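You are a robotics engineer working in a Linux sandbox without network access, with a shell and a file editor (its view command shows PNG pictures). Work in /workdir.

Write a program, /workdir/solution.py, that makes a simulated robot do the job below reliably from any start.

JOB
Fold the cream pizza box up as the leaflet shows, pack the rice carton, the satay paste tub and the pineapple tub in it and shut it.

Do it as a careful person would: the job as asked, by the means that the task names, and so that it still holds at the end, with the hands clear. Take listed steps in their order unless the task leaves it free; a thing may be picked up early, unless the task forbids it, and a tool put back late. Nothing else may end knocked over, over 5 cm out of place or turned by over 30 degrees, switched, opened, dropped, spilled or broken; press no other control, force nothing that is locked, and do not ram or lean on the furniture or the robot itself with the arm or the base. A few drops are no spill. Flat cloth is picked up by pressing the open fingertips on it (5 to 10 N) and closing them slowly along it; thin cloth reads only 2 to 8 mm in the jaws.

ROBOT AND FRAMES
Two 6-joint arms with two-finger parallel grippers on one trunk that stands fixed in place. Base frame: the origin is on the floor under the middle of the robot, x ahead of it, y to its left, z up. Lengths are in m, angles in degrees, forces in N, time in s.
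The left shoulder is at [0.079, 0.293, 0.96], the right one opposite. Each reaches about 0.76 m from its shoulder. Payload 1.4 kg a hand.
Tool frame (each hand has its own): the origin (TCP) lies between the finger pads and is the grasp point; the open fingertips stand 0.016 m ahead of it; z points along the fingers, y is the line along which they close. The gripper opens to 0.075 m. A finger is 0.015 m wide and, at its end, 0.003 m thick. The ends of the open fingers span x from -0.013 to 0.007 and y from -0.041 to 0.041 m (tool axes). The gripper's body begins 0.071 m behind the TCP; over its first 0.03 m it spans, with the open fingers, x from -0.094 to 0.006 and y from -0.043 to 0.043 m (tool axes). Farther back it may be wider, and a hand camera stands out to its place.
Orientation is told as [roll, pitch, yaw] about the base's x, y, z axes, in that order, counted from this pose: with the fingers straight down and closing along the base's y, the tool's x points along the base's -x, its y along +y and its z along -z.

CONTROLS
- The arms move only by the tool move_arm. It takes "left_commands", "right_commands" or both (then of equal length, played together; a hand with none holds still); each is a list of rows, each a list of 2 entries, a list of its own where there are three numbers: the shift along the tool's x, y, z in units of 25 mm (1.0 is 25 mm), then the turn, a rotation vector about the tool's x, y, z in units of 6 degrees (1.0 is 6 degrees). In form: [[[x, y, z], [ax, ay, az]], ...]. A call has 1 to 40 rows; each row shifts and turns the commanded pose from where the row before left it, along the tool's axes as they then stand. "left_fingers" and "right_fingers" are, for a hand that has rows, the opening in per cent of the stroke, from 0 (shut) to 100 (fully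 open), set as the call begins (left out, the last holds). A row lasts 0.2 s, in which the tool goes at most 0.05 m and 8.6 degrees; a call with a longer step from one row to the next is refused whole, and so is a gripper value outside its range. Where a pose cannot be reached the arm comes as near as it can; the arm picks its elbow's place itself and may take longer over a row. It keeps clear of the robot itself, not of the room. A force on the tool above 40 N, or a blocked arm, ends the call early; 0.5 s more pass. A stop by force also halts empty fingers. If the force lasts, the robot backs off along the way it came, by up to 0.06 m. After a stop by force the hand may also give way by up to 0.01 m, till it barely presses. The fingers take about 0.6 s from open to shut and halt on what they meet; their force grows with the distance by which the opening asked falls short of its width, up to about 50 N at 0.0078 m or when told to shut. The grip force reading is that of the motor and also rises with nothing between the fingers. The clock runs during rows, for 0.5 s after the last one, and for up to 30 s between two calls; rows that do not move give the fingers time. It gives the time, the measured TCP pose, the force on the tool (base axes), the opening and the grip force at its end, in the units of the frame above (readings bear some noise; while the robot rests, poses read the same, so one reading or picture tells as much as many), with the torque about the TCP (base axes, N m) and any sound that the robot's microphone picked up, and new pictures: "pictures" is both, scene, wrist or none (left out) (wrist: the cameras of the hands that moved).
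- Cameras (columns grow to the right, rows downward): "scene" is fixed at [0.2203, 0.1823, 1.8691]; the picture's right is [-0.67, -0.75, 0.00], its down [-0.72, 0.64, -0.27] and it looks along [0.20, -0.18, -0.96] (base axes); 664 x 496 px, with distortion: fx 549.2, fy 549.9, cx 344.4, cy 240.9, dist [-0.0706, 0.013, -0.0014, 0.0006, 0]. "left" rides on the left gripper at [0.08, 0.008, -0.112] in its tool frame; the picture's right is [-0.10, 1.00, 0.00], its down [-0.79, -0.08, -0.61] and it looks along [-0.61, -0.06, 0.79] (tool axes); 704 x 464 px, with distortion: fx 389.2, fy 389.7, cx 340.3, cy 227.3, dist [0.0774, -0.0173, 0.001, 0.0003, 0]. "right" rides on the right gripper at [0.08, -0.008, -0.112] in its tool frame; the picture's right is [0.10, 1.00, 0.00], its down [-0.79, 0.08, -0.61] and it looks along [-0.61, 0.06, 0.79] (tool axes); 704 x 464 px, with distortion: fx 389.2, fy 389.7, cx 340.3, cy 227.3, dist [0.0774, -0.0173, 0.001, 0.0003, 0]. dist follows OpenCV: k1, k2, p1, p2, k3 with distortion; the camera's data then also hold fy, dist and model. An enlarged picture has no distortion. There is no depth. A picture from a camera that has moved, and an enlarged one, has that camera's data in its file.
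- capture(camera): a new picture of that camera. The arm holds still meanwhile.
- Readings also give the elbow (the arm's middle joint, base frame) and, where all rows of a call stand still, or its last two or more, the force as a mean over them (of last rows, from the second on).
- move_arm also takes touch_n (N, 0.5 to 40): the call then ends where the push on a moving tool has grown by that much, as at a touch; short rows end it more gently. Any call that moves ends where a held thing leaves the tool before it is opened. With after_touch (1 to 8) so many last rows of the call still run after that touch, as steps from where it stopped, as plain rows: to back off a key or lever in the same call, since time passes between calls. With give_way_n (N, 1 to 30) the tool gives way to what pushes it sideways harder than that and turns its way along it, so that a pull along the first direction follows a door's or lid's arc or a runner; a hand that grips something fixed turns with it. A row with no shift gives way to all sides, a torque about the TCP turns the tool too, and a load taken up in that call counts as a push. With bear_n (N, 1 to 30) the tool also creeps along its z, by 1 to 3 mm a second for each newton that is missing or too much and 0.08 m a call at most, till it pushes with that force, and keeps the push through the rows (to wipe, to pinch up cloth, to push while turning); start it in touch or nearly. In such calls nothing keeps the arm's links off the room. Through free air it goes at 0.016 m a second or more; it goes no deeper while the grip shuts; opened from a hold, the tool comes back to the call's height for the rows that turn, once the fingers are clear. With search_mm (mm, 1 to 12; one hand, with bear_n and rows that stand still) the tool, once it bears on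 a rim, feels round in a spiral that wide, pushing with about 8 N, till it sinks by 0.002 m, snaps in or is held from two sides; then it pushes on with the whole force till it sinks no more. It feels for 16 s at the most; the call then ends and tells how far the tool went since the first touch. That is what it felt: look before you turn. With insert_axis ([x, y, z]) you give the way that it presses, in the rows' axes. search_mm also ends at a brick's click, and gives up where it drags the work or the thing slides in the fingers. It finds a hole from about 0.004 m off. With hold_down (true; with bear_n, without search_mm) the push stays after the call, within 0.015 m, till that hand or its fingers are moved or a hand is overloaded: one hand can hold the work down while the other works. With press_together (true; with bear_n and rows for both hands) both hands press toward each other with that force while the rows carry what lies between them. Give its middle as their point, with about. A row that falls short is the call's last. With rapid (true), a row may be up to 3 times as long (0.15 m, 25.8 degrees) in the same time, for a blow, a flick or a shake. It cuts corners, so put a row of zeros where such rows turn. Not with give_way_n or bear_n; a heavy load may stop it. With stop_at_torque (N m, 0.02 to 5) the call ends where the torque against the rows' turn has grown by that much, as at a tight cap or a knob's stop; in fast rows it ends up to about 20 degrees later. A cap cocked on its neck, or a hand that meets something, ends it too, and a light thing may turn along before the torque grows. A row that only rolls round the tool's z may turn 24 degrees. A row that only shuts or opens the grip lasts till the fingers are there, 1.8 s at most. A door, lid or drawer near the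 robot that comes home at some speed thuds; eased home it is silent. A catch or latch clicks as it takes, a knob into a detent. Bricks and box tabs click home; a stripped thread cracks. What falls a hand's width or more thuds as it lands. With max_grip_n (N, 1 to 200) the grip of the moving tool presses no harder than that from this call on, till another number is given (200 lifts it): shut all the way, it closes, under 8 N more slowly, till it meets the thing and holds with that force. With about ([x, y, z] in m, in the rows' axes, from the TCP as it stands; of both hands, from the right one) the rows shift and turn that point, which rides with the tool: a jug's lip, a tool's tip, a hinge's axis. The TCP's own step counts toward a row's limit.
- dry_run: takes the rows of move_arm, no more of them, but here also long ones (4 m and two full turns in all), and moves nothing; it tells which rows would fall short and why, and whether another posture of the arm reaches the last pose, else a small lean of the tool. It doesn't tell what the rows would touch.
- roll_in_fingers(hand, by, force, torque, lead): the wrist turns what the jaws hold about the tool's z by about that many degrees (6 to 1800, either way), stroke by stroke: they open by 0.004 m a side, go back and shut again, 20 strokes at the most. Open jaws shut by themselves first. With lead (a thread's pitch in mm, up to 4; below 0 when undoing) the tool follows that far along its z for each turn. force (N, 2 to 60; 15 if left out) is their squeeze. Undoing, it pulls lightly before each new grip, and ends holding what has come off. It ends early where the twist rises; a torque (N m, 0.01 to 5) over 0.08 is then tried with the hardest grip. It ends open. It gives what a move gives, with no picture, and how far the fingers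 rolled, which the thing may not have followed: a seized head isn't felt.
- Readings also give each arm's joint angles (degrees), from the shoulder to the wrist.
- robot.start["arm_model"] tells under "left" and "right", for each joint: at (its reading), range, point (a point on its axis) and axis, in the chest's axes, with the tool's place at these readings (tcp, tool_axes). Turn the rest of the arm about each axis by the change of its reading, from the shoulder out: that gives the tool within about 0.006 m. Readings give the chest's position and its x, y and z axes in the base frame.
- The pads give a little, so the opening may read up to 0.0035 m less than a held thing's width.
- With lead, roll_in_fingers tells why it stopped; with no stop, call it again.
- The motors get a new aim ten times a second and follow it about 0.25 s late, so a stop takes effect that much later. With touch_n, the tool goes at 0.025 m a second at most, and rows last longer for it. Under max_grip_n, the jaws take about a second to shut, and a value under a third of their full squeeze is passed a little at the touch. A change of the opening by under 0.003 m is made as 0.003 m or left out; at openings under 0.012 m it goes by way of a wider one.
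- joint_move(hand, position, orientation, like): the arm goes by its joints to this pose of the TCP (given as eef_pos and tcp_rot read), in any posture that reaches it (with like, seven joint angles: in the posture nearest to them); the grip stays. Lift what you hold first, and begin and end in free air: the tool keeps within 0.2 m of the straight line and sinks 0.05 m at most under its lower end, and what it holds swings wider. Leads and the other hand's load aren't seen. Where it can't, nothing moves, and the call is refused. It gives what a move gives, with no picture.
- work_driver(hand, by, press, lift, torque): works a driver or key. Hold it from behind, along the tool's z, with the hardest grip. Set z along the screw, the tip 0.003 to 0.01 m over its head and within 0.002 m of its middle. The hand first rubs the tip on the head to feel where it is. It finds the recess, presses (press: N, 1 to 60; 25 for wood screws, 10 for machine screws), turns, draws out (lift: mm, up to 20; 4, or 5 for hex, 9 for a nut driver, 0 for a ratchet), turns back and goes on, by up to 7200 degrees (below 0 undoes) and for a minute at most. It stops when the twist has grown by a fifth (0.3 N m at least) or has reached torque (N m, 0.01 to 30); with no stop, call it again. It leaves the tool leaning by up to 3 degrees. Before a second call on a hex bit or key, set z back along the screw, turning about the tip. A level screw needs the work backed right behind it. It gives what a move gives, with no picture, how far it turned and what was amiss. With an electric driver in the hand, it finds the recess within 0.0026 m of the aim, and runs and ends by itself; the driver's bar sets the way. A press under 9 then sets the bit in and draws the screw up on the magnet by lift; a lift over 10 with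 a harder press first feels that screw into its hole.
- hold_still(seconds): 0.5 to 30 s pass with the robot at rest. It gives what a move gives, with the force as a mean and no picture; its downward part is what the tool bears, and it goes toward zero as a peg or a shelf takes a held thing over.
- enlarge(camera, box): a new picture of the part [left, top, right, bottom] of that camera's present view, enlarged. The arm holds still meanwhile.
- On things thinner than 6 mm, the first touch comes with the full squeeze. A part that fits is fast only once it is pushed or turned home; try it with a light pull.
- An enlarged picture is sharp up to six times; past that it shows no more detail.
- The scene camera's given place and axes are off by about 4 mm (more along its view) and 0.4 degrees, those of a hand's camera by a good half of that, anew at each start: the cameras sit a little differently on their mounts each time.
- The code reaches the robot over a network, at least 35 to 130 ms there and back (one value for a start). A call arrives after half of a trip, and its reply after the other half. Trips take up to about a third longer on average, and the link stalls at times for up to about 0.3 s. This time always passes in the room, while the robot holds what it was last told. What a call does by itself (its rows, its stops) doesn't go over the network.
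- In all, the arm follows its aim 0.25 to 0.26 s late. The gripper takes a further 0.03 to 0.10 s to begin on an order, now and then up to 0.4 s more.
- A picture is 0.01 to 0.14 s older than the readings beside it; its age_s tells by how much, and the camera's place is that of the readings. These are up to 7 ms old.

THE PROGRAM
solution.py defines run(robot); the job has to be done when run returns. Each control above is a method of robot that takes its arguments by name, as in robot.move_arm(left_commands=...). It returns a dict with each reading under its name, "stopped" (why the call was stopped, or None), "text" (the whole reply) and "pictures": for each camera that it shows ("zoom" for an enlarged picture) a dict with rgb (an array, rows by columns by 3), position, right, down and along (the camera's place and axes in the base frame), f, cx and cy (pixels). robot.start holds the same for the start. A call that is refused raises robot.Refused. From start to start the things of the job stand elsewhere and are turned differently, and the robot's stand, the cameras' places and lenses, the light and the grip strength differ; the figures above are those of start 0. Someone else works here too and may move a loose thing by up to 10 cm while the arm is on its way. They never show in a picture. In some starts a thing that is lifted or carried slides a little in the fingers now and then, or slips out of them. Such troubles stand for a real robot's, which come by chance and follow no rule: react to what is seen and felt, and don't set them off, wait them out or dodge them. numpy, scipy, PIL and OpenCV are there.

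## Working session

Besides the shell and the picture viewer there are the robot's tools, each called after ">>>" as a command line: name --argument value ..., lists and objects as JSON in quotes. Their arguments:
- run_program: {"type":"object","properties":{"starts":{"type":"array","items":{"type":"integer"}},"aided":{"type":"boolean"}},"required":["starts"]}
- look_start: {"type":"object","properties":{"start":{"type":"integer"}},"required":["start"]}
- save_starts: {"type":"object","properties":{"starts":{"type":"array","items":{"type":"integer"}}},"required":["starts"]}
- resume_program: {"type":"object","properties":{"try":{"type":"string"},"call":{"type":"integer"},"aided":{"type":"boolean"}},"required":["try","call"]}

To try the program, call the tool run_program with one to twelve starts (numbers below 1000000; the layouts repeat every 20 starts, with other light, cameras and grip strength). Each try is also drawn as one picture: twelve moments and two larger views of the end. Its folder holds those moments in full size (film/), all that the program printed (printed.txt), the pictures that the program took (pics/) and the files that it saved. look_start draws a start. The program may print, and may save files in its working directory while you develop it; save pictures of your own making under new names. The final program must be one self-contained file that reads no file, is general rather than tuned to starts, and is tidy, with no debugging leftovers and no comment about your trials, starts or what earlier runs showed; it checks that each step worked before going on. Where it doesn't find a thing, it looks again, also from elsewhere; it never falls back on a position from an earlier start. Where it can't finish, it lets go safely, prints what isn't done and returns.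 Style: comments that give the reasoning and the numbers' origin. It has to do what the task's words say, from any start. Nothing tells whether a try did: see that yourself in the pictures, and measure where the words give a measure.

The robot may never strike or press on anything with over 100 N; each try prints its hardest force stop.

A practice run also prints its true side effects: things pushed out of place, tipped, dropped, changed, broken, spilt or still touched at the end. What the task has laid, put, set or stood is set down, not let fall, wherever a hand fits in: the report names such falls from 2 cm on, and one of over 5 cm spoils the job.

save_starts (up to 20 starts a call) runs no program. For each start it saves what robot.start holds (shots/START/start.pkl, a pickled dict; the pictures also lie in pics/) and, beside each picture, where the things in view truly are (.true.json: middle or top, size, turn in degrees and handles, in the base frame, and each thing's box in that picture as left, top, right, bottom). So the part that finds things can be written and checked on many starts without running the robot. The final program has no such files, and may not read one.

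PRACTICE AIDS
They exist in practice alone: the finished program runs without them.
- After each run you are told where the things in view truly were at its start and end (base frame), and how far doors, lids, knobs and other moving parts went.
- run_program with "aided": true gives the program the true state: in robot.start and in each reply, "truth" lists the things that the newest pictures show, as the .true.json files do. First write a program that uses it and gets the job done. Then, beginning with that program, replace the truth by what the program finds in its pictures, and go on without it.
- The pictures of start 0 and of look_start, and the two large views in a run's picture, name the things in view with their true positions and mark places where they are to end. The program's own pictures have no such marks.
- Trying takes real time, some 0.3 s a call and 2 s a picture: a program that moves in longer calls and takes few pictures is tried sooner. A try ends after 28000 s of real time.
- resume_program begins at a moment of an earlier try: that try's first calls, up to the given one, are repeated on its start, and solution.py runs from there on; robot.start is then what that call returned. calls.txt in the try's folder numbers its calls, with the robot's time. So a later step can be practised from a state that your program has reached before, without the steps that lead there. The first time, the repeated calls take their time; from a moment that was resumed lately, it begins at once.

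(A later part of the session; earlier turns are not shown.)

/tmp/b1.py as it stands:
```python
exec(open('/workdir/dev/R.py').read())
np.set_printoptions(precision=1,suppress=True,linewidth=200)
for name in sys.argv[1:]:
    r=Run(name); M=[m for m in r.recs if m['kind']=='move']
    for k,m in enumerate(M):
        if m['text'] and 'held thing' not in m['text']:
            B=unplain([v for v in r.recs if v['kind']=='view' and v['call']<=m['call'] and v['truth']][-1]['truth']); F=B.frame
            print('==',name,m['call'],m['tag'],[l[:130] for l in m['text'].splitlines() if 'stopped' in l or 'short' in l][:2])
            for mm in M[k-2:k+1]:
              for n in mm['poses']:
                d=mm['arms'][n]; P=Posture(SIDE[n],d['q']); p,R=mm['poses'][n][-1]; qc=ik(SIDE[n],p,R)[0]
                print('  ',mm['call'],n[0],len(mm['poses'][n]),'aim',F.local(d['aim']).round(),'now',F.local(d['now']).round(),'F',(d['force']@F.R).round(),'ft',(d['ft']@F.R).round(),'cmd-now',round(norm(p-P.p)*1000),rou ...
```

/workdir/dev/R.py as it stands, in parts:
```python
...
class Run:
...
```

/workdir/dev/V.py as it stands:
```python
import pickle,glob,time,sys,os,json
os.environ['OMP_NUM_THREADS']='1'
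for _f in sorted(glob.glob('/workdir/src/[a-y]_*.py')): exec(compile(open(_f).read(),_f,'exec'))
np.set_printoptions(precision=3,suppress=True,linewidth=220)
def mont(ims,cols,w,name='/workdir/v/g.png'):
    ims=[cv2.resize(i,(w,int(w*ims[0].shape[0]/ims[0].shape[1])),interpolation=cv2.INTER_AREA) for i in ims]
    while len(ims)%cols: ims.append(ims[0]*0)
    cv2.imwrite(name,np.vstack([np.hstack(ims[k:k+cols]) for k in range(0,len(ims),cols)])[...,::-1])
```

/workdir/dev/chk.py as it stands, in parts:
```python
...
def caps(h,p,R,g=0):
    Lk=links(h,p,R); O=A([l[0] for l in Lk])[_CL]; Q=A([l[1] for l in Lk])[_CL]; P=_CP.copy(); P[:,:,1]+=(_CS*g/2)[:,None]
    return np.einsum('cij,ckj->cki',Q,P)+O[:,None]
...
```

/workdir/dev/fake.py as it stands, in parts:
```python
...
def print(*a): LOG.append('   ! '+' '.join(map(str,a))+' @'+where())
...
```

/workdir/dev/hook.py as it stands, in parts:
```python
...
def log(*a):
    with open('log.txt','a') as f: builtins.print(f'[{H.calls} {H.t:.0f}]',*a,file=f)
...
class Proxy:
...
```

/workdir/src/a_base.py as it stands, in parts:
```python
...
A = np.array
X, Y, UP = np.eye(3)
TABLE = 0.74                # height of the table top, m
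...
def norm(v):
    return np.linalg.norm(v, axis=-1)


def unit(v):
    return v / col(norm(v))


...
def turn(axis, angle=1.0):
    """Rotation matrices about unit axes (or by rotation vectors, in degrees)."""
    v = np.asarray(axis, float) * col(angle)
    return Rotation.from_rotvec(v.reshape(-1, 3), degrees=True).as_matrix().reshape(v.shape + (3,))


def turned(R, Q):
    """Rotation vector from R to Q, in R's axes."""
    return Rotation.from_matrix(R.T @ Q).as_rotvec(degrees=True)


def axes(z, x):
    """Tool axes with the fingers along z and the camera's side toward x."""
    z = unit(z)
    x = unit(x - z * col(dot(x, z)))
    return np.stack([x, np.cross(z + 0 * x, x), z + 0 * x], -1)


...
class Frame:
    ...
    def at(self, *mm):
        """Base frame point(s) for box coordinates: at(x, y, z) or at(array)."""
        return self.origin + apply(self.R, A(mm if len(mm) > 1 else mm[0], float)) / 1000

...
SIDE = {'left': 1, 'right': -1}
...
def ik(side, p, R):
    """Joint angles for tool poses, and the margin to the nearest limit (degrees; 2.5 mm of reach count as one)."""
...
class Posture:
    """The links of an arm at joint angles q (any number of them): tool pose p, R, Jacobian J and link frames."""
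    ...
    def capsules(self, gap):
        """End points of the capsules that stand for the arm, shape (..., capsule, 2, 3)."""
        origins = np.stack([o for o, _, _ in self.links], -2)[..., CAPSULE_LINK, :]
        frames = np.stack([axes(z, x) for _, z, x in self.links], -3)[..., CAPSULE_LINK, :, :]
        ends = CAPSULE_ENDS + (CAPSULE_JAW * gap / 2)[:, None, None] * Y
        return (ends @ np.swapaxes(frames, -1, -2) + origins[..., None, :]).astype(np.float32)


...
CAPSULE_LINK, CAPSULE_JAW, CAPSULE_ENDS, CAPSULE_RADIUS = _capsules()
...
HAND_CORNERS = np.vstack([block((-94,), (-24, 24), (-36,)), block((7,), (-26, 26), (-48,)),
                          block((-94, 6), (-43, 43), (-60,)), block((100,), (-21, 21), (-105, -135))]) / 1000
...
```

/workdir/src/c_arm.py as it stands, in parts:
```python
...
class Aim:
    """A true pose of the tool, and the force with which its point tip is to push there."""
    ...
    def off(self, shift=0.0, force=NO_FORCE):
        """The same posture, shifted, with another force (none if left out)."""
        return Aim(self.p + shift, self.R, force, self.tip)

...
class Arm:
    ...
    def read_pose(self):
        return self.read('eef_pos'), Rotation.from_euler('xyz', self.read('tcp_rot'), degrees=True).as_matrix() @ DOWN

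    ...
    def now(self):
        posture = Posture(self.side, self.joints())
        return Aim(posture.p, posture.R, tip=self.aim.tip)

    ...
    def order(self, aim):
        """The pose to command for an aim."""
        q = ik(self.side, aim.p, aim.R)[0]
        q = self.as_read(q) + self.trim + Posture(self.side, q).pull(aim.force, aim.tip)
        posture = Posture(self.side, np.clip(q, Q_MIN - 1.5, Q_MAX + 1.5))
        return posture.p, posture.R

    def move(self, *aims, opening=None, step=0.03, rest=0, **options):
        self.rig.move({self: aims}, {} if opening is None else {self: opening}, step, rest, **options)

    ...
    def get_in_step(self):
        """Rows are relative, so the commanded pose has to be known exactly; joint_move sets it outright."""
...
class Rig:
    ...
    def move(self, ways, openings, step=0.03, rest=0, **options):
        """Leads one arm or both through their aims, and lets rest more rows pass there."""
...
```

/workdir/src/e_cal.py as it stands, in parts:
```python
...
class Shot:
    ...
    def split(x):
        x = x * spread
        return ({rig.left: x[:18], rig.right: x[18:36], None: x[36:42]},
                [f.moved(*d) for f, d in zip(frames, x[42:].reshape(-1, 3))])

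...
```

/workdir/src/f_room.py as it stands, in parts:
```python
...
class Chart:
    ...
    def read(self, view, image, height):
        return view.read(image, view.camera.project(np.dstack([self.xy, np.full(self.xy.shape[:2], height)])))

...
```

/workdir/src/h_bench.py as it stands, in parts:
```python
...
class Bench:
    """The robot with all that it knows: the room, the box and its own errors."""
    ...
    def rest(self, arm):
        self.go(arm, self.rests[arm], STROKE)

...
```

```bash
cd /workdir && cat > /tmp/b2.py <<'E'
exec(open('/workdir/dev/R.py').read())
np.set_printoptions(precision=1,suppress=True,linewidth=220)
rows=[]
for d in sorted(glob.glob('/workdir/runs/09[0-4]_*')+glob.glob('/workdir/runs/089_*')):
    try: r=Run(d.split('/')[-1])
    except Exception as e: continue
    M=[m for m in r.recs if m['kind']=='move']; prev=None
    for m in M:
        for n in m['poses']:
            dd=m['arms'][n]; P=Posture(SIDE[n],dd['q']); p,R=m['poses'][n][-1]; qc=ik(SIDE[n],p,R)[0]
            if prev is None: continue
            P0=Posture(SIDE[n],prev['arms'][n]['q']); p0,R0=m['first'][n]
            rows.append(dict(run=r.name,call=m['call'],tag=m['tag'].split('/')[-3:],n=n,rows=len(m['poses'][n]),bad='blocked' in m['text'],d=norm(p-P.p)*1000,a=norm(turned(R,P.R)),dq=qc-dd['q'],step=norm(p-p0)*1000,moved=norm(P.p-P0.p)*1000,d0=norm(p0-P0.p)*1000,a0=norm(turned(R0,P0.R)),ft=norm(dd['ft']),text=m['text'],d1=norm(p-P0.p)*1000,a1=norm(turned(R,P0.R)),dq1=qc-prev['arms'][n]['q']))
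        prev=m
pickle.dump(rows,open('/tmp/blk.pkl','wb'))
for x in rows:
    if x['bad']: print(x['run'],x['call'],x['tag'],x['n'],x['rows'],'before',round(x['d0']),round(x['a0']),'to',round(x['d1']),round(x['a1']),x['dq1'],'step',round(x['step']))
print([x['text'] for x in rows if x['bad']][0][:900])
ok=[x for x in rows if not x['text']]
for key in ('d','a'):
    ok.sort(key=lambda x:-x[key]); print(key)
    for x in ok[:12]: print(x['run'],x['call'],x['tag'],x['n'],x['rows'],round(x['d']),round(x['a']),x['dq'],'step',round(x['step']),'moved',round(x['moved']),'ft',round(x['ft']))
print(np.abs([x['dq'] for x in ok]).max(0))
E
python3 /tmp/b2.py
```

```text
094_start0 267 ['lead', 'push', 'play'] right 1 before 92 18 to 96 18 [-1.1 -1.8 -4.  -9.   6.1 -5.8] step 4
094_start0 302 ['lead', 'push', 'play'] right 1 before 90 18 to 93 18 [ -1.3  -2.2  -2.7 -10.2   7.1  -5.2] step 3
094_start1 266 ['fold_tray', 'raise_side', 'play'] right 10 before 106 22 to 141 28 [-2.9  6.5  2.6 16.9  1.3  2.8] step 45
094_start1 337 ['fold_tray', 'raise_side', 'play'] right 11 before 111 18 to 153 27 [-3.7  6.6  2.5 17.4  2.5  0.5] step 60
094_start1 583 ['fold_tray', 'rock_tray', 'play'] right 23 before 36 7 to 135 44 [-18.2  -4.5  60.4 -79.8 -33.6   9.4] step 116
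094_start7 55 ['lead', 'push', 'play'] right 1 before 70 11 to 73 12 [ 1.8  2.7  1.9  6.5 -4.4  4.9] step 3
094_start7 334 ['lead', 'push', 'play'] right 1 before 90 18 to 94 19 [ -1.7  -1.9  -1.4 -14.    7.    1.8] step 5
t: 472.6
left_eef_pos: [0.4173, 0.1984, 0.7619]
left_tcp_rot: [-31.2, 0.4, 5.9]
left_ft_force: [0.4, 0.0, -0.2]
left_moment: [-0.06, 0.04, 0.02]
left_finger_gap: 0.0
left_grip_force: 36.3
left_joint angles: [1.6, 44.0, 0.0, 102.8, 29.0, 59.0, 8.8]
left_elbow: [0.2628, 0.2938, 1.1499]
right_eef_pos: [0.3249, 0.1628, 0.7711]
right_tcp_rot: [-14.8, -42.0, 106.7]
right_ft_force: [-0.9, -0.8, 1.5]
right_moment: [-0.01, 0.0, -0.01]
right_finger_gap: 0.045
right_grip_force: 0.0
right_joint angles: [57.0, 46.8, 0.0, 97.7, -5.0, 70.8, -36.8]
right_elbow: [0.1761, -0.1219, 1.141]
right joints allow a turn about the tool's z of: [160.0, -80.0]
chest position: [-0.0001, -0.0, 0.9599]
chest axes: [[1.0, 0.0, 0.0], [0.0, 1.0, 0.0], [0.0, 0.0, 1.0]]
stops so far: 1
stopped in row 1 (right hand): the arm was blocked (hand on something outside); the commanded pose is now the measured one
d
094_start7 1014 ['fold_lid', 'back_off', 'play'] left 6 111 46 [ -9.   42.9 -40.6   9.1   1.9  48.3] step 52 moved 52 ft 2
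094_start1 334 ['lead', 'push', 'play'] right 2 111 18 [-5.   4.8  1.  10.1  4.9  0. ] step 24 moved 1 ft 15
094_start1 335 ['lead', 'push', 'play'] right 1 111 18 [-5.   4.8  0.9 10.2  4.9  0.1] step 0 moved 0 ft 14
094_start1 336 ['lead', 'push', 'play'] right 1 111 18 [-4.9  4.8  0.9 10.2  4.9  0.1] step 0 moved 0 ft 13
089_start11 231 ['lead', 'push', 'play'] left 1 106 20 [ 4.2  5.   4.3  9.6  4.1 -0.3] step 0 moved 0 ft 15
089_start11 232 ['lead', 'push', 'play'] left 1 106 20 [ 4.2  5.   4.3  9.6  4.1 -0.3] step 0 moved 0 ft 16
089_start11 230 ['lead', 'push', 'play'] left 1 106 20 [ 4.1  5.1  4.2  9.8  4.  -0.4] step 9 moved 2 ft 16
094_start1 264 ['lead', 'push', 'play'] right 1 106 22 [-1.   5.3  1.7 12.7 -4.8  3.6] step 0 moved 0 ft 15
094_start1 265 ['lead', 'push', 'play'] right 1 106 22 [-1.   5.3  1.7 12.7 -4.8  3.6] step 0 moved 0 ft 14
094_start1 263 ['lead', 'push', 'play'] right 1 106 22 [-1.   5.3  1.7 12.7 -4.7  3.6] step 9 moved 1 ft 15
094_start1 174 ['tip_blank', 'held_down', 'play'] right 8 103 18 [ -3.5   7.2   3.    3.4 -11.1   4.1] step 74 moved 3 ft 22
089_start11 229 ['lead', 'push', 'play'] left 1 102 19 [ 4.4  4.3  4.1 10.   3.2 -0.3] step 12 moved 1 ft 15
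a
094_start7 1014 ['fold_lid', 'back_off', 'play'] left 6 111 46 [ -9.   42.9 -40.6   9.1   1.9  48.3] step 52 moved 52 ft 2
094_start1 264 ['lead', 'push', 'play'] right 1 106 22 [-1.   5.3  1.7 12.7 -4.8  3.6] step 0 moved 0 ft 15
094_start1 265 ['lead', 'push', 'play'] right 1 106 22 [-1.   5.3  1.7 12.7 -4.8  3.6] step 0 moved 0 ft 14
094_start1 263 ['lead', 'push', 'play'] right 1 106 22 [-1.   5.3  1.7 12.7 -4.7  3.6] step 9 moved 1 ft 15
094_start14 202 ['lead', 'push', 'play'] right 1 101 22 [ 1.4  4.8  3.6 10.8 -1.5  3.3] step 0 moved 1 ft 14
094_start14 201 ['lead', 'push', 'play'] right 1 102 22 [ 1.4  4.7  3.9 10.7 -1.5  3.3] step 7 moved 0 ft 16
094_start1 262 ['lead', 'push', 'play'] right 1 98 21 [-1.2  4.5  1.5 12.6 -5.1  3.6] step 11 moved 1 ft 11
094_start14 200 ['lead', 'push', 'play'] right 1 96 20 [ 1.5  4.3  3.6 10.1 -1.8  3.4] step 8 moved 1 ft 14
094_start14 199 ['lead', 'push', 'play'] right 1 90 20 [ 1.6  3.6  3.5 10.  -2.3  3.7] step 11 moved 1 ft 12
089_start11 230 ['lead', 'push', 'play'] left 1 106 20 [ 4.1  5.1  4.2  9.8  4.  -0.4] step 9 moved 2 ft 16
089_start11 232 ['lead', 'push', 'play'] left 1 106 20 [ 4.2  5.   4.3  9.6  4.1 -0.3] step 0 moved 0 ft 16
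089_start11 231 ['lead', 'push', 'play'] left 1 106 20 [ 4.2  5.   4.3  9.6  4.1 -0.3] step 0 moved 0 ft 15
[ 9.  42.9 40.6 18.9 16.4 48.3]
```

```bash
cd /workdir && cat > /tmp/b3.py <<'E'
exec(open('/workdir/dev/R.py').read())
np.set_printoptions(precision=1,suppress=True,linewidth=220)
rows=pickle.load(open('/tmp/blk.pkl','rb'))
for x in rows:
    if x['bad']: print(x['run'],x['call'],[l[:90] for l in x['text'].splitlines() if 'stopped' in l])
for name,call in (('094_start0',267),('094_start0',302),('094_start7',55),('094_start7',334)):
    r=Run(name); M=[m for m in r.recs if m['kind']=='move' and m['call']<=call]
    m=M[-2]; n='right'; d=m['arms'][n]; P=Posture(-1,d['q']); caps=P.capsules(float(d['gap']))
    low=caps[:,:,2].min(1)-CAPSULE_RADIUS-TABLE; print(name,call,'low mm',(low*1000).round()[[0,1,2,3,4,5,6,7,8,9,10]], 'corners',((P.p+HAND_CORNERS@P.R.T)[:,2].min()-TABLE)*1000,'tip',d['now']*1000,'aim',d['aim']*1000,'ft',d['ft'],'tool z',P.R[:,2],'x',P.R[:,0], M[-1]['tag'][-50:])
E
python3 /tmp/b3.py; grep -h -i blocked runs/021_start14/log.txt runs/038_start14/log.txt runs/062_start14/log.txt runs/068_start0/log.txt runs/070_start0/log.txt | cut -c1-220
```

```text
094_start0 267 ['stopped in row 1 (right hand): the arm was blocked (hand on something outside); the comman']
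094_start0 302 ['stopped in row 1 (right hand): the arm was blocked (hand on something outside); the comman']
094_start1 266 ['stopped in row 10 (right hand): the arm was blocked (hand on something outside); the comma']
094_start1 337 ['stopped in row 11 (right hand): the arm was blocked (hand on something outside); the comma']
094_start1 583 ['stopped in row 23 (right hand): the arm was blocked; the commanded pose is now the measure']
094_start7 55 ['stopped in row 1 (right hand): the arm was blocked (hand on something outside); the comman']
094_start7 334 ['stopped in row 1 (right hand): the arm was blocked (hand on something outside); the comman']
094_start0 267 low mm [182. 231. 186. 173. 137.  99. 113.  50.  33. 134.  72.] corners 29.77140308353521 tip [304.3 154.5 744.1] aim [309.9 156.6 745.3] ft [-7.7 -3.5 -3. ] tool z [ 0.1  0.7 -0.7] x [ 0.1 -0.7 -0.7] fold_tray/raise_side/lead/push/play
094_start0 302 low mm [182. 248. 208. 187. 152. 105. 117.  79.  63. 129.  81.] corners 56.22773346829612 tip [303.9 154.  743.3] aim [307.9 156.1 744.7] ft [-8.1 -1.5 -5.7] tool z [ 0.1  0.5 -0.9] x [ 0.1 -0.9 -0.5] fold_tray/raise_side/lead/push/play
094_start7 55 low mm [182. 224. 180. 168. 131.  93. 112.  44.  27. 133.  71.] corners 26.273016391992087 tip [443.2  98.4 741.7] aim [440.2  95.3 738.8] ft [4.1 1.3 8.6] tool z [ 0.6  0.3 -0.8] x [-0.7 -0.3 -0.7] lay_out/step/bring/slide/lead/push/play
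094_start7 334 low mm [182. 239. 196. 182. 146. 108. 122.  59.  43. 143.  81.] corners 39.2625140830436 tip [294.7 170.7 752.7] aim [300.4 170.8 755.1] ft [-9.1 -5.7  1.7] tool z [ 0.   0.7 -0.7] x [ 0.2 -0.7 -0.7] fold_tray/raise_side/lead/push/play
   >> stopped in row 6 (right hand): the arm was blocked (hand on something outside); the commanded pose is now the measured one
STOP stopped in row 6 (right hand): the arm was blocked (hand on something outside); the commanded pose is now the measured one
   >> stopped in row 1 (right hand): the arm was blocked (hand on something outside); the commanded pose is now the measured one
STOP stopped in row 1 (right hand): the arm was blocked (hand on something outside); the commanded pose is now the measured one
[190 331]    ~ fold_tray/raise_side/lead stopped in row 1 (right hand): the arm was blocked (hand on something outside); the commanded pose is now the measured one []
[190 331] !! folding the side+: stopped in row 1 (right hand): the arm was blocked (hand on something outside); the commanded pose is now the measured one
[732 1066]    ~ fold_tray/lift_front/play stopped in row 10 (right hand): the arm was blocked (hand on something outside); the commanded pose is now the measured one []
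[732 1066] !! folding the front: stopped in row 10 (right hand): the arm was blocked (hand on something outside); the commanded pose is now the measured one
[817 1188]    ~ fold_tray/lift_front/play stopped in row 10 (right hand): the arm was blocked (hand on something outside); the commanded pose is now the measured one []
[817 1188] !! folding the front: stopped in row 10 (right hand): the arm was blocked (hand on something outside); the commanded pose is now the measured one
[433 645]    ~ fold_tray/lift_front/play stopped in row 11 (right hand): the arm was blocked (hand on something outside); the commanded pose is now the measured one []
[433 645] !! folding the front: stopped in row 11 (right hand): the arm was blocked (hand on something outside); the commanded pose is now the measured one
[630 945]    ~ fold_tray/lift_front/play stopped in row 11 (right hand): the arm was blocked (hand on something outside); the commanded pose is now the measured one []
[630 945] !! folding the front: stopped in row 11 (right hand): the arm was blocked (hand on something outside); the commanded pose is now the measured one
```

```bash
cd /workdir && dev/lg 094_start0 | cut -c1-260; dev/lg 094_start1 | cut -c1-260
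```

```text
===== 094_start0

[35 64] calibrated 14 blank [0.52 0.206 5.568 -0.] true [0.525 0.201 5. 0.]
[39 79] slide [0.43 0.193 -4. 0.]  -> 520,206,6  -> 445,191,-2
[61 115] slide [0.43 0.193 -4. 0.]  -> 436,192,-2
[101 196] calibrated 24 blank [0.436 0.193 -2.622 -0.] true [0.441 0.188 -3. 0.]
[101 196] tip_blank 1  -> 436,193,-3  -> 436,192,-2 s+9
[124 252] tip_blank 1  -> 436,192,-2 s+17
[148 295] tip_blank -1
[148 295] slide [0.43 0.18 3. 0.]  -> 431,184,2  -> 430,183,2 s+26 s-15
[194 381] raise_side 1  -> 428,183,3 s+82
[250 448] raise_side -1
[267 473] ~ fold_tray/raise_side/lead/push/play stopped in row 1 (right hand): the arm was blocked (hand on something outside) []
[267 473] !! folding the side-: stopped in row 1 (right hand): the arm was blocked (hand on something outside)
[267 473] back_off  -> 426,183,3
[285 497] raise_side -1
[302 523] ~ fold_tray/raise_side/lead/push/play stopped in row 1 (right hand): the arm was blocked (hand on something outside) []
[302 523] !! folding the side-: stopped in row 1 (right hand): the arm was blocked (hand on something outside)
[302 523] back_off  -> 425,182,3
[319 545] raise_side -1  -> 425,182,3 s-84 fe--3 be--3
[384 620] fold_ear front ear+  -> 425,182,3 s+76 fe+92
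[417 665] fold_ear front ear-  -> 425,182,3 s-80 fe-90
[453 715] fold_ear back ear+  -> 425,182,3 be+91
[491 766] fold_ear back ear-  -> 425,182,3 be-91
[525 814] rock_tray front  -> 423,181,4 F27
[546 848] curl_front  -> 423,181,5  -> 419,187,2 F52
[573 894] curl_front  -> 419,187,2 s-74 F57 T32
[612 946] curl_front  -> 419,186,2
[638 984] curl_front
[665 1024] lock_front  -> 419,186,2 s+82 s-84 T38 |I+78
[700 1062] lock_front  -> 419,186,2  |I+77  -> 419,213,1 s+74 s-74 |1 -25 -0 -0 F+31 I-28 be--95 w-+10 be+-28
[735 1104] lock_front  -> 419,213,1  |F+31 I-29 be--93 be+-28
[738 1113] confirm: truly off by 25
[738 1113] !! locking the front wall: the box has been moved
[738 1113] back_off  -> 419,213,1  |F+34 I-31
[752 1137] lock_front  -> 419,213,1  |F+32 I-29  -> 419,213,1 s+82 s-82
[785 1178] Traceback (most recent call last):    File "solution.py", line 2950, in run
    File "solution.py", line 2755, in fold_tray
    File "solution.py", line 2721, in insist
    raise GiveUp(what)
    <run_path>.GiveUp: locking the front wall

[785 1178] END real 1134 cpu 157 mem 349 true [0.419 0.213 1.401 0.] F58 T38 B2 s-82 fe-90 be-91 s+82 fe+92 be+90
===== 094_start1

[36 65] calibrated 12 blank [0.339 0.199 37.84 0.] true [0.347 0.187 34.544 0.]
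[40 82] slide [0.38 0.205 -4. 0.]  -> 339,199,38  -> 378,201,39
[56 107] slide [0.38 0.205 -4. 0.]  -> 373,209,6
[78 139] slide [0.38 0.205 -4. 0.]  -> 374,208,-1
[120 213] calibrated 22 blank [0.375 0.212 -0.197 0.] true [0.383 0.194 -4. 0.]
[120 213] tip_blank 1  -> 375,212,-0  -> 375,212,-0 s+8
[143 266] tip_blank 1  -> 375,212,0  -> 375,212,-0 s+17
[166 305] tip_blank -1  -> 375,212,0  -> 375,212,-0 s+27 s-14
[190 351] raise_side 1
[190 351] slide [0.38 0.205 -11. 0.]  -> 380,207,-9
[266 448] ~ fold_tray/raise_side/play stopped in row 10 (right hand): the arm was blocked (hand on something outside) []
[266 448] !! folding the side+: stopped in row 10 (right hand): the arm was blocked (hand on something outside)
[266 448] back_off  -> 363,209,-15 s+84 fe+-3 be+-3
[282 470] raise_side -1
[337 527] ~ fold_tray/raise_side/play stopped in row 11 (right hand): the arm was blocked (hand on something outside) []
[337 527] !! folding the side-: stopped in row 11 (right hand): the arm was blocked (hand on something outside)
[337 527] back_off  -> 389,205,-12 s-86 fe--8 be--8 |fe-+10
[354 549] fold_ear front ear+
[354 549] slide [0.38 0.205 -11. 0.]  -> 389,205,-12  |fe-+11  -> 380,206,-13  |fe-+11  -> 380,206,-13  |fe-+10  -> 380,206,-13 s+79 fe+81
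[407 628] fold_ear front ear-  -> 412,217,-1 fe-10
[444 677] fold_ear front ear-  -> 412,217,-2  -> 412,217,-1 s-80 fe-91
[479 736] fold_ear back ear+  -> 412,217,-2  -> 412,217,-2 be+90
[514 783] fold_ear back ear-  -> 412,217,-2 be-92
[549 831] rock_tray front
[549 831] slide [0.4 0.205 3. 0.]  -> 412,217,-1  -> 405,210,2
[583 880] ~ fold_tray/rock_tray/play stopped in row 23 (right hand): the arm was blocked []
[583 880] !! folding the front: stopped in row 23 (right hand): the arm was blocked
[583 880] back_off  -> 338,181,41,21 s-69 fe-72 F23 |13 2 -6 -14 F-23 B-10 s-+15 fe-+21 s++7 w+-18  -> 341,180,41,21  |12 5 -6 -14 F-19 B-9 s-+17 fe-+17 w-+29 s++8 w+-16  -> 343,180,40,21  |9 6 -4 -11 F-19 B-11 s-+14 fe-+12 w-+28 s++10 w+-19
[622 997] Traceback (most recent call last):    File "solution.py", line 2950, in run
    File "solution.py", line 2752, in fold_tray
    File "solution.py", line 2725, in bend_to
    File "solution.py", line 2710, in insist
    File "solution.py", line 1581, in look_afresh
    File "solution.py", line 1564, in look
    raise GiveUp('finding the box')
    <run_path>.GiveUp: finding the box

[622 997] END real 1043 cpu 202 mem 344 true [0.344 0.179 39.803 21.] F23 s-69 fe-72 be-91 s+79 fe+80 be+89
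```

```bash
cd /workdir && python3 /tmp/b1.py 094_start1 2>&1 | cut -c1-250 | tail -5; python3 - <<'E'
exec(open('/workdir/dev/R.py').read())
np.set_printoptions(precision=1,suppress=True,linewidth=220)
for nm in ('094_start1','094_start0','094_start7','094_start4','094_start10','094_start12','094_start14'):
    r=Run(nm); c=[x for x in r.recs if x['kind']=='cal'][-1]
    print(nm); 
    for e in c['errors']: print('  ',e)
r=Run('094_start1'); m=[m for m in r.recs if m['kind']=='move' and m['call']==583][0]
for p,R in m['poses']['right'][::3]: print(p*1000,ik(-1,p,R))
print(m['text'][-900:])
E
cat src/e_cal.py
```

```text
   337 r 11 aim [-47. -20.   7.] now [-61.  -3.  24.] F [  0.   0. -14.] ft [-1.  0.  0.] cmd-now 163 29 q [ 62.  51.  89.  -6.  84. -14.] dq [-4.  7.  3. 19.  4. -0.]
== 094_start1 583 fold_tray/rock_tray/play ['stopped in row 23 (right hand): the arm was blocked; the commanded pose is now the measured one']
   581 r 1 aim [-61. -84.  23.] now [-60. -83.  23.] F [0. 0. 0.] ft [0. 0. 0.] cmd-now 37 7 q [ 59.  56.  69.  41. 111.  55.] dq [-3.  1. -1.  6.  0.  2.]
   582 r 4 aim [-61. -84.  23.] now [-61. -84.  22.] F [0. 0. 0.] ft [-0. -1.  0.] cmd-now 36 7 q [ 59.  56.  69.  42. 111.  55.] dq [-3.  0. -1.  5.  0.  2.]
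   583 r 23 aim [ -61. -103.   16.] now [-57. -97.  22.] F [ 0.  0. -9.] ft [-0.  0.  2.] cmd-now 114 23 q [ 45.  48. 127. -56.  75.  67.] dq [-4.  3.  2. 17.  2. -2.]
094_start1
   [-3.8  0.3  0.6  2.9 -1.6 -1.1 -0.  -0.1 -0.   0.2 -0.3  0.  -0.3  0.4  1.5 -0.1  0.1  0.1]
   [ 3.4 -0.  -1.7 -5.3  0.2 -1.7  0.   0.   0.8 -0.4  0.2 -0.   1.5 -1.  -0.6  0.  -0.  -0.1]
   [-0.9  0.3  0.4 -0.2 -0.7 -3.2]
094_start0
   [-0.2 -0.1  0.3  1.3  0.  -2.7 -0.   0.  -0.1  0.3 -0.8  0.  -0.2 -2.2  4.7 -0.3  0.1  0.1]
   [-1.  -0.6 -0.3  1.7 -2.2  3.5  0.   0.3  0.2  0.6  0.4  0.   0.2 -1.7 -1.5 -0.  -0.1 -0.1]
   [-2.7  5.4 -6.4 -0.2  0.  -0.2]
094_start7
   [ 0.7  0.4  0.6  2.1  1.3  3.4 -0.  -0.2 -0.1  0.3 -0.6  0.  -2.2  2.1 -0.8 -0.2 -0.   0. ]
   [-0.8  0.4 -0.2  4.1 -0.1 -4.1  0.   0.1  0.1  0.3  0.3 -0.  -1.1 -3.4 -0.5 -0.2 -0.3 -0.2]
   [ 3.3  5.9  3.3 -0.   0.4 -0.1]
094_start4
   [ 0.9 -0.7  0.6 -1.1  1.6  0.8  0.   0.1 -0.1  0.5 -0.3 -0.  -2.6  0.6  0.3 -0.3 -0.   0.1]
   [-0.4  0.7 -2.4  1.6  0.9 -1.8  0.   0.1  0.6  0.3  0.   0.  -1.5 -1.  -0.9 -0.1 -0.1 -0.1]
   [-2.1  3.3 -3.7 -0.4  0.2 -0.1]
094_start10
   [ 0.5 -1.1  1.2 -2.8  0.8 -1.2  0.   0.3 -0.1  0.6 -0.8 -0.   0.2  2.4 -1.  -0.2  0.1  0.1]
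   [-0.4 -0.7 -0.3 -0.7  0.5  3.6 -0.   0.1  0.2  0.5  0.2  0.   0.9  0.7  1.9 -0.3 -0.  -0. ]
   [-15.6   1.9   3.    0.3  -0.    0.1]
094_start12
   [-0.9  0.   0.3  5.4 -0.4  4.4  0.  -0.  -0.1  0.2  0.   0.  -1.2 -2.1  0.6 -0.1 -0.1 -0.1]
   [ 1.9 -1.7  0.8  1.3  2.8 -1.6  0.   0.3  0.1  0.4  0.6 -0.  -1.8  2.5  2.6 -0.3 -0.2 -0.1]
   [18.4  7.7 -3.5  0.1 -0.6 -1.2]
094_start14
   [-0.2 -0.1  0.8  0.5  0.3  2.1 -0.   0.  -0.4  0.8 -0.4  0.  -1.6 -2.2 -3.5 -0.2  0.1  0.1]
   [ 0.1 -0.3 -0.7 -0.1  0.6 -1.3 -0.   0.1  0.2  0.6  0.2  0.  -0.7 -0.5  0.5 -0.2 -0.2 -0.2]
   [ 5.2 -0.6 -2.2  0.   0.  -0.4]
[349.8  85.8 767.2] (array([ 56. ,  56.7,  68.8,  47.2, 110.7,  57. ]), np.float64(23.383550592849623))
[339.4  69.4 751.6] (array([ 54.4,  51.9,  82. ,  36.4, 106.4,  56.4]), np.float64(35.54036701409793))
[326.1  48.1 734.4] (array([ 52.6,  48.6,  93.2,  27.4, 102.4,  56. ]), np.float64(47.68516550372046))
[317.3  28.  712.8] (array([ 46.9,  43.2, 116.8,  -3.5,  90.2,  57.7]), np.float64(58.15789966695584))
[316.2  24.6 687.4] (array([ 41.2,  51.3, 129.4, -38.1,  77.3,  64.8]), np.float64(45.57257040231622))
[316.2  24.6 687.4] (array([ 41.2,  51.3, 129.4, -38.1,  77.3,  64.8]), np.float64(45.57257040231622))
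[316.2  24.6 687.4] (array([ 41.2,  51.3, 129.4, -38.1,  77.3,  64.8]), np.float64(45.57257040231622))
[316.2  24.6 687.4] (array([ 41.2,  51.3, 129.4, -38.1,  77.3,  64.8]), np.float64(45.57257040231622))
[0.2668, 0.4062, 0.9926]
left_tcp_rot: [1.1, -18.0, 27.1]
left_ft_force: [-0.7, 0.2, 0.3]
left_mean force: [0.5, 0.21, 0.22]
left_moment: [0.01, 0.01, 0.02]
left_finger_gap: 0.0747
left_grip_force: 0.1
left_joint angles: [-26.4, -15.7, 0.0, 114.8, 62.9, 91.3, 0.7]
left_elbow: [0.0141, 0.2769, 1.2139]
right_eef_pos: [0.356, 0.073, 0.7534]
right_tcp_rot: [55.3, -9.0, -24.0]
right_ft_force: [-0.5, 0.3, 2.0]
right_mean force: [1.16, 2.18, 8.25]
right_moment: [-0.06, 0.05, -0.03]
right_finger_gap: 0.002
right_grip_force: 60.3
right_joint angles: [41.6, 48.1, 0.0, 127.2, -49.7, 75.0, 68.6]
right_elbow: [0.222, -0.156, 1.136]
right joints allow a turn about the tool's z of: [50.0, -190.0]
chest position: [0.0, -0.0, 0.96]
chest axes: [[1.0, 0.0, 0.0], [0.0, 1.0, 0.0], [0.0, 0.0, 1.0]]
stops so far: 3
stopped in row 23 (right hand): the arm was blocked; the commanded pose is now the measured one

# ------------------------------------------------------------------------------------------------- calibration
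# The hands and their cameras lie up to some degrees from where they are read. The flat blank is a pattern of known
# shape, so pictures of it from many postures tell each arm's errors, and with them where its fingertips truly are.

ERROR_SPREAD = np.r_[[2.5] * 6, 0.1, 0.4, 0.6, 1.0, 0.6, 0.3, [2.2] * 3, [0.22] * 3]    # prior, from the robot's data
SCENE_SPREAD = A([4, 4, 8, 0.4, 0.4, 0.4])
VIEW_NOISE = A([0.6] * 3 + [0.1] * 3)       # mm, degrees: what the error model leaves unexplained in one posture


def carried(camera, start, end):
    """The camera after what it rides on has gone from the pose start to end."""
    Q = end[1] @ start[1].T
    return Camera(camera.picture, end[0] + Q @ (camera.position - start[0]), Q @ camera.R)


def difference(a, b):
    return np.r_[(b.position - a.position) @ a.R * 1000, turned(a.R, b.R)]


class Shot:
    """A picture with what is needed to work out its camera's true pose."""

    def __init__(self, picture, arm):
        self.told, self.arm = Camera.told(picture), arm
        self.q = ik(arm.side, *arm.read_pose())[0] if arm else None

    def camera(self, errors):
        if not self.arm:
            return self.told.nudged(errors)
        hand = Posture(self.arm.side, A([self.q, self.q + bend(self.q, self.arm.side, errors)]))
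        return carried(self.told, *zip(hand.p, hand.R)).nudged(errors[12:])


def aim_at_blank(view, box):
    """The camera turned so that the flat blank falls where the picture has it (tried in steps of 1.5 degrees)."""
    points, pixels, normals, outline, _ = contour(box, view.camera, CREASES)
    ahead = outline & (unit(points - view.camera.position) @ view.camera.R[:, 2] > 0.55)
    points, normals = points[ahead][::3], normals[ahead][::3]
    signal = cv2.GaussianBlur(1.0 * view.card - view.table, (0, 0), 4)
    turns = np.stack(grid(*[np.arange(-r, r + 1, 1.5) for r in (12, 12, 10.5)]), -1)
    R, eye = view.camera.R, view.camera.position
    pixels = view.camera.project(eye + (points - eye) @ R @ turn(turns) @ R.T)
    inside, outside = (view.read(signal, pixels + d * normals) for d in (-8, 8))
    score = np.minimum(inside, -outside).sum(1)
    return view.camera.nudged(np.r_[0, 0, 0, turns[score.argmax()]])


def sight_blank(view, box, rough):
    """The camera's pose as the flat blank shows it and that pose's weight, or None if too little of it fits."""
    if rough:
        view.camera = aim_at_blank(view, box)
    _, (camera,), fitting, information = refine([view], box, {}, (0, 0, 0, 0), (20, 4),
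                                                (12, 8, 5, 3, 2, 2) if rough else (6, 4, 2, 2), shades=False)
    points, pixels, _, outline, _ = contour(box, camera, CREASES)
    if fitting < max(50, 0.55 * (outline & in_sight(view, box, points, pixels)).sum()):
        return None
    covariance = np.linalg.inv(information[4:, 4:] + 1e-5 * np.eye(6)) + np.diag(VIEW_NOISE ** 2)
    return camera, np.linalg.cholesky(np.linalg.inv(covariance)).T


def fit_errors(rig, sightings):
    """Both arms' errors, the scene camera's and the blank's places, from (shot, blank's frame, camera, weight)."""
    frames = list({id(s[1]): s[1] for s in sightings}.values())
    spread = np.r_[ERROR_SPREAD, ERROR_SPREAD, SCENE_SPREAD, [0.05, 0.05, 5] * len(frames)]

    def split(x):
        x = x * spread
        return ({rig.left: x[:18], rig.right: x[18:36], None: x[36:42]},
                [f.moved(*d) for f, d in zip(frames, x[42:].reshape(-1, 3))])

    def misses(x):
        errors, moved = split(x)
        out = [x]
        for shot, frame, camera, weight in sightings:
            truly = moved[frames.index(frame)]
            seen = carried(camera, (frame.origin, frame.R), (truly.origin, truly.R))
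            miss = weight @ difference(seen, shot.camera(errors[shot.arm]))
            out.append(miss / np.sqrt(1 + norm(miss) / 6))      # one bad picture must not spoil the rest
        return np.concatenate(out)

    return split(least_squares(misses, np.zeros(len(spread)), max_nfev=15, ftol=1e-4).x)
```

```bash
cd /workdir && sed -i 's|    M=\[m for m in r.recs if m\[.kind.\]==.move.\]; prev=None|    M=[m for m in r.recs if m["kind"]=="move"]; prev=None; C=[c for c in r.recs if c["kind"]=="cal"]\n    if not C: continue\n    for m in M:\n        e=([c["errors"] for c in C if c["call"]<m["call"]] or [np.zeros((2,18))])[-1]\n        for n,ee in zip(("left","right"),e):\n            q=q0=m["arms"][n]["q"]\n            for _ in range(2): q=q0-bend(q,SIDE[n],ee)\n            m["arms"][n]["q"]=q|' /tmp/b2.py && python3 /tmp/b2.py | grep -v '^left_\|^right\|^chest\|^t:\|^stop' | head -22
```

```text
094_start0 267 ['lead', 'push', 'play'] right 1 before 76 13 to 80 13 [-2.1 -1.2 -3.7 -6.7  3.9 -2.3] step 4
094_start0 302 ['lead', 'push', 'play'] right 1 before 74 13 to 77 14 [-2.3 -1.5 -2.5 -8.   4.9 -1.7] step 3
094_start1 266 ['fold_tray', 'raise_side', 'play'] right 10 before 99 17 to 124 22 [ 0.4  6.6  3.4 11.3  1.6  1.1] step 45
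094_start1 337 ['fold_tray', 'raise_side', 'play'] right 11 before 83 13 to 132 22 [-0.3  6.7  3.3 11.7  2.7 -1.2] step 60
094_start1 583 ['fold_tray', 'rock_tray', 'play'] right 23 before 4 0 to 118 45 [-14.9  -4.3  60.9 -85.2 -33.5   7.7] step 116
094_start7 55 ['lead', 'push', 'play'] right 1 before 92 16 to 96 17 [ 0.9  3.6  2.1 10.7 -4.4  0.8] step 3
094_start7 334 ['lead', 'push', 'play'] right 1 before 74 15 to 78 15 [-2.6 -1.1 -1.2 -9.6  6.9 -2.3] step 5
d
094_start7 263 ['raise_side', 'held_down', 'play'] right 10 117 16 [-1.4  7.9  3.8  3.4  1.7  0.8] step 90 moved 7 ft 21
089_start13 158 ['raise_side', 'held_down', 'play'] right 9 116 16 [-0.9  7.8  3.4  5.  -2.5  0.7] step 88 moved 7 ft 22
094_start0 202 ['raise_side', 'held_down', 'play'] right 9 114 15 [-1.1  7.7  3.8  3.6  1.1  0.7] step 86 moved 5 ft 21
094_start0 178 ['tip_blank', 'held_down', 'play'] right 9 113 16 [-0.2  7.2  4.4  3.9 -5.4  1.2] step 85 moved 5 ft 21
094_start7 240 ['tip_blank', 'held_down', 'play'] right 9 110 16 [-0.2  7.1  4.1  3.8 -5.7  1.3] step 84 moved 6 ft 20
094_start4 255 ['fold_tray', 'raise_side', 'play'] right 9 108 20 [ 0.3  5.2  3.3 10.3  2.9  1.9] step 30 moved 5 ft 13
094_start7 1014 ['fold_lid', 'back_off', 'play'] left 6 105 48 [ -8.3  43.  -40.1  11.2   3.5  51.7] step 52 moved 51 ft 2
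094_start12 246 ['fold_tray', 'raise_side', 'play'] right 9 104 19 [0.8 4.5 4.2 9.  1.7 2. ] step 34 moved 7 ft 12
094_start14 201 ['lead', 'push', 'play'] right 1 103 21 [ 1.5  5.1  3.7 10.9 -0.8  2. ] step 7 moved 0 ft 16
094_start4 254 ['lead', 'push', 'play'] right 1 103 18 [ 2.   5.1  3.4  8.6 -1.7  2.1] step 11 moved 1 ft 14
094_start7 406 ['fold_tray', 'raise_side', 'play'] right 11 102 14 [-0.2  6.3  3.4  3.9  3.7 -1.1] step 57 moved 4 ft 17
094_start14 202 ['lead', 'push', 'play'] right 1 102 21 [ 1.5  5.2  3.4 11.  -0.8  2. ] step 0 moved 1 ft 14
a
094_start7 1014 ['fold_lid', 'back_off', 'play'] left 6 105 48 [ -8.3  43.  -40.1  11.2   3.5  51.7] step 52 moved 51 ft 2
```

```bash
cd /workdir && sed -i "s|text=m\['text'\],|text=m['text'],v=(p-P.p)*1000,v1=(p-P0.p)*1000,R=P0.R,w=turned(P.R,R),w1=turned(P0.R,R),mv=(p-p0)*1000,|" /tmp/b2.py && python3 /tmp/b2.py >/dev/null; python3 - <<'E'
exec(open('/workdir/dev/R.py').read())
np.set_printoptions(precision=0,suppress=True,linewidth=220)
rows=pickle.load(open('/tmp/blk.pkl','rb'))
for x in rows:
    if x['bad']: print(x['run'],x['call'],x['v1'],'h',round(norm(x['v1'][:2])),'tool',x['v1']@x['R'],'w',x['w1'],'along',round(x['v1']@unit(x['mv'])),x['mv'])
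ok=[x for x in rows if not x['text'] and x['call']!=1014]
for nm,f in (('h',lambda x:norm(x['v'][:2])),('up',lambda x:x['v'][2]),('-j4',lambda x:-x['dq'][3]),('j5',lambda x:abs(x['dq'][4])),('j1',lambda x:abs(x['dq'][0])),('-j3',lambda x:-x['dq'][2])):
    ok.sort(key=lambda x:-f(x)); print(nm)
    for x in ok[:4]: print('  ',x['run'],x['call'],x['tag'],x['v'],round(f(x),1),x['dq'],'step',round(x['step']))
E
```

```text
094_start0 267 [56. 23. 52.] h 61 tool [-39. -68. -16.] w [11. -6. -4.] along 74 [4. 1. 1.]
094_start0 302 [58. 22. 47.] h 62 tool [-29. -69. -21.] w [13. -6. -1.] along 77 [3. 1. 2.]
094_start1 266 [-69. -66. -80.] h 95 tool [116.  42.  14.] w [-6. 19.  9.] along 86 [  5. -41. -20.]
094_start1 337 [-41. -89. -89.] h 98 tool [131.  18.   5.] w [-2. 22.  0.] along 119 [-42. -32. -28.]
094_start1 583 [-36. -67. -91.] h 76 tool [ 66. -63.  75.] w [-37.  10.  23.] along 118 [-38. -66. -87.]
094_start7 55 [-59. -38. -64.] h 71 tool [ 94. -16.  -6.] w [ 1. 17. -4.] along 87 [-2. -2. -1.]
094_start7 334 [64. 13. 43.] h 65 tool [-31. -70. -17.] w [14. -6. -4.] along 73 [ 4. -1.  3.]
h
   094_start14 201 ['lead', 'push', 'play'] [-87. -29. -47.] 91.5 [ 2.  5.  4. 11. -1.  2.] step 7
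   094_start14 202 ['lead', 'push', 'play'] [-86. -29. -47.] 90.8 [ 2.  5.  3. 11. -1.  2.] step 0
   089_start11 231 ['lead', 'push', 'play'] [-85.  25. -44.] 88.6 [ 1.  5.  4. 10.  1.  2.] step 0
   089_start11 232 ['lead', 'push', 'play'] [-85.  25. -44.] 88.6 [ 1.  5.  4. 10.  1.  2.] step 0
up
   089_start13 568 ['visit', 'go', 'play'] [-1.  1. 79.] 78.5 [-1. -9. -5. 14. -2. -1.] step 22
   094_start14 96 ['fold_tray', 'back_off', 'play'] [36. -4. 55.] 54.9 [ -6.  -0. -14.  14.  -4.  -5.] step 59
   089_start11 125 ['fold_tray', 'back_off', 'play'] [32. -2. 53.] 52.9 [ -5.   1. -14.  15.  -4.  -5.] step 59
   094_start0 266 ['lead', 'push', 'play'] [52. 22. 51.] 50.9 [-2. -2. -3. -7.  4. -2.] step 49
-j4
   094_start7 374 ['lead', 'push', 'play'] [62. 21. 40.] 10.6 [ -2.  -1.  -2. -11.   6.  -2.] step 3
   094_start7 370 ['lead', 'push', 'play'] [54. 23. 33.] 10.5 [ -2.  -0.  -1. -10.   5.  -2.] step 3
   094_start7 375 ['lead', 'push', 'play'] [64. 21. 41.] 10.4 [ -2.  -0.  -2. -10.   6.  -2.] step 11
   094_start7 371 ['lead', 'push', 'play'] [56. 22. 35.] 10.4 [ -2.  -0.  -1. -10.   5.  -2.] step 2
j5
   094_start12 264 ['raise_side', 'held_down', 'play'] [-38.  43. -60.] 15.9 [ 0.  5.  3.  0. 16. -4.] step 71
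   089_start13 215 ['raise_side', 'held_down', 'play'] [-45.  40. -64.] 15.3 [ 0.  6.  3.  1. 15. -4.] step 76
   094_start4 273 ['raise_side', 'held_down', 'play'] [-44.  37. -57.] 15.1 [ 1.  5.  3.  1. 15. -3.] step 70
   094_start0 294 ['raise_side', 'held_down', 'play'] [-43.  32. -65.] 14.9 [ 0.  6.  3. -2. 15. -4.] step 71
j1
   094_start14 96 ['fold_tray', 'back_off', 'play'] [36. -4. 55.] 5.8 [ -6.  -0. -14.  14.  -4.  -5.] step 59
   094_start14 95 ['grip', 'push', 'play'] [32. -6. 47.] 5.1 [ -5.  -2. -10.  12.  -4.  -5.] step 0
   089_start11 125 ['fold_tray', 'back_off', 'play'] [32. -2. 53.] 5.1 [ -5.   1. -14.  15.  -4.  -5.] step 59
   094_start14 94 ['fold_tray', 'back_off', 'play'] [32. -6. 47.] 5.0 [ -5.  -2. -10.  12.  -4.  -5.] step 67
-j3
   089_start11 125 ['fold_tray', 'back_off', 'play'] [32. -2. 53.] 14.5 [ -5.   1. -14.  15.  -4.  -5.] step 59
   094_start14 96 ['fold_tray', 'back_off', 'play'] [36. -4. 55.] 13.6 [ -6.  -0. -14.  14.  -4.  -5.] step 59
   089_start11 124 ['grip', 'push', 'play'] [28. -5. 46.] 11.3 [ -5.  -1. -11.  14.  -4.  -4.] step 0
   094_start7 155 ['fold_tray', 'back_off', 'play'] [27. -4. 50.] 11.1 [ -4.  -1. -11.  13.  -5.  -3.] step 56
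```

```bash
cd /workdir && python3 - <<'E'
exec(open('/workdir/dev/R.py').read())
np.set_printoptions(precision=0,suppress=True,linewidth=220)
rows=pickle.load(open('/tmp/blk.pkl','rb'))
ok=[x for x in rows if not x['text'] and x['call']!=1014 and 'back_off' not in x['tag'] and 'go' not in x['tag'] and 'grip' not in x['tag']]
for f in range(4,24):
    s=sorted([x for x in ok if f<=x['ft']<f+1],key=lambda x:-x['d'])
    print(f,len(s),[(round(x['d']),round(x['step'])) for x in s[:8]])
for i,x in enumerate(rows):
    if x['bad']:
        p=[y for y in rows[:i] if y['n']==x['n']][-3:]
        print(x['run'],x['call'],[(round(y['d']),round(y['ft'],1),round(y['step']),round(y['moved'],1)) for y in p],round(x['d1']),re.findall('right_mean force.*',x['text']))
E
```

```text
4 237 [(50, 62), (49, 13), (48, 63), (47, 3), (46, 4), (45, 3), (45, 0), (44, 11)]
5 252 [(70, 50), (59, 6), (58, 10), (58, 0), (58, 0), (55, 0), (52, 15), (50, 7)]
6 233 [(70, 210), (67, 6), (64, 73), (62, 0), (62, 11), (56, 12), (55, 0), (55, 0)]
7 170 [(87, 36), (86, 100), (76, 2), (71, 44), (71, 128), (70, 21), (69, 88), (67, 73)]
8 153 [(80, 12), (78, 5), (76, 49), (71, 14), (70, 10), (68, 6), (68, 2), (68, 2)]
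9 112 [(95, 31), (92, 4), (77, 3), (77, 0), (75, 2), (74, 35), (73, 4), (73, 8)]
10 88 [(89, 5), (84, 9), (82, 5), (82, 11), (79, 11), (77, 3), (77, 9), (77, 11)]
11 81 [(104, 34), (96, 12), (91, 11), (84, 0), (84, 0), (83, 0), (83, 0), (81, 12)]
12 74 [(96, 0), (91, 11), (86, 10), (86, 8), (84, 36), (84, 0), (83, 0), (83, 12)]
13 57 [(108, 30), (96, 8), (92, 12), (85, 22), (84, 13), (84, 12), (83, 0), (71, 10)]
14 47 [(103, 11), (102, 0), (99, 0), (89, 0), (89, 7), (87, 8), (84, 11), (83, 24)]
15 38 [(103, 7), (99, 0), (99, 0), (99, 0), (98, 9), (95, 12), (89, 0), (87, 0)]
16 21 [(99, 9), (76, 7), (70, 36), (69, 85), (60, 19), (57, 12), (55, 19), (52, 0)]
17 7 [(102, 57), (63, 33), (54, 71), (51, 69), (48, 18), (43, 61), (37, 21)]
18 9 [(77, 23), (76, 58), (72, 58), (68, 55), (62, 51), (57, 13), (49, 0), (48, 25)]
19 8 [(101, 76), (94, 73), (88, 70), (82, 60), (82, 61), (80, 60), (72, 65), (49, 9)]
20 18 [(117, 90), (110, 84), (95, 70), (92, 68), (85, 63), (77, 61), (76, 57), (75, 57)]
21 7 [(116, 88), (114, 86), (113, 85), (99, 74), (83, 71), (70, 55), (68, 51)]
22 8 [(88, 76), (87, 63), (84, 71), (78, 56), (76, 68), (56, 41), (53, 37), (47, 29)]
23 6 [(100, 87), (82, 70), (82, 72), (81, 70), (75, 53), (65, 47)]
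094_start0 267 [(5, np.float64(0.6), 1, np.float64(0.6)), (34, np.float64(5.0), 44, np.float64(7.4)), (76, np.float64(9.0), 49, np.float64(2.9))] 80 []
094_start0 302 [(34, np.float64(6.7), 43, np.float64(8.9)), (71, np.float64(7.4), 44, np.float64(3.5)), (74, np.float64(10.0), 3, np.float64(0.9))] 77 []
094_start1 266 [(98, np.float64(15.1), 9, np.float64(1.2)), (99, np.float64(15.1), 0, np.float64(0.3)), (99, np.float64(14.2), 0, np.float64(0.0))] 124 ['right_mean force: [0.71, -0.89, 14.75]']
094_start1 337 [(83, np.float64(14.9), 24, np.float64(1.0)), (83, np.float64(14.4), 0, np.float64(0.5)), (83, np.float64(13.0), 0, np.float64(0.1))] 132 ['right_mean force: [-1.33, -0.49, 16.15]']
094_start1 583 [(4, np.float64(0.5), 34, np.float64(32.6)), (4, np.float64(0.6), 1, np.float64(0.9)), (4, np.float64(0.9), 0, np.float64(1.3))] 118 ['right_mean force: [1.16, 2.18, 8.25]']
094_start7 55 [(86, np.float64(7.5), 100, np.float64(75.1)), (89, np.float64(10.2), 5, np.float64(0.6)), (92, np.float64(9.6), 4, np.float64(0.8))] 96 []
094_start7 334 [(68, np.float64(8.6), 2, np.float64(0.5)), (70, np.float64(9.6), 5, np.float64(1.4)), (74, np.float64(10.9), 6, np.float64(1.8))] 78 []
```

```bash
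cd /workdir && cat > /tmp/x1.py <<'E'

def run(robot):
    robot=Proxy(robot); bench=Bench(robot); arm=bench.right
    bench.rest(bench.left)
    def trial(name,R,d,forces,rest=0,spot=A([0.31,-0.02,TABLE])):
        aim=Aim.at(spot,R)
        if not arm.in_step: arm.get_in_step()
        arm.move(arm.now().off(0.06*UP)); arm.move(aim.off(0.06*UP),opening=0.0)
        arm.move(aim.off(0.01*UP)); arm.move(aim.off(force=-3*UP),step=0.005)
        aim=arm.now(); out=[]
        for f in forces:
            a=aim.off(force=f*unit(d)); o=arm.order(a); before=arm.read_pose()
            try:
                arm.move(a,step=0.02,rest=rest); p,Rr=arm.read_pose()
                out.append(f"{norm(o[0]-p)*1000:.0f}/{norm(turned(o[1],Rr)):.0f}/{norm(arm.read('ft_force')):.0f}")
            except Setback as e:
                out.append(f"BLOCK {norm(o[0]-before[0])*1000:.0f}/{norm(turned(o[1],before[1])):.0f} dq {(ik(-1,*o)[0]-ik(-1,*before)[0]).round(1)} {str(e)[25:75]}"); break
        log(name,*out[-7:],len(out)); arm.move(arm.now(),step=0.02)
    up=axes(-UP,-X); lean=turn(Y,-42)@up; side=turn(UP,90)@lean
    for nm,R in (('up',up),('lean',lean),('side',side)):
        for dn,d in (('down',-UP),('+x',-UP+0.6*X),('-x',-UP-0.6*X),('y',-UP+0.6*Y)):
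            trial(f'{nm} {dn} fine',R,d,np.arange(5,34,0.5))
        trial(f'{nm} -x coarse',R,-UP-0.6*X,np.arange(5,34,2.5))
        trial(f'{nm} -x rest',R,-UP-0.6*X,np.arange(5,34,1.5),rest=4)
E
dev/mk extra=/tmp/x1.py
```

```text
2981 lines
```

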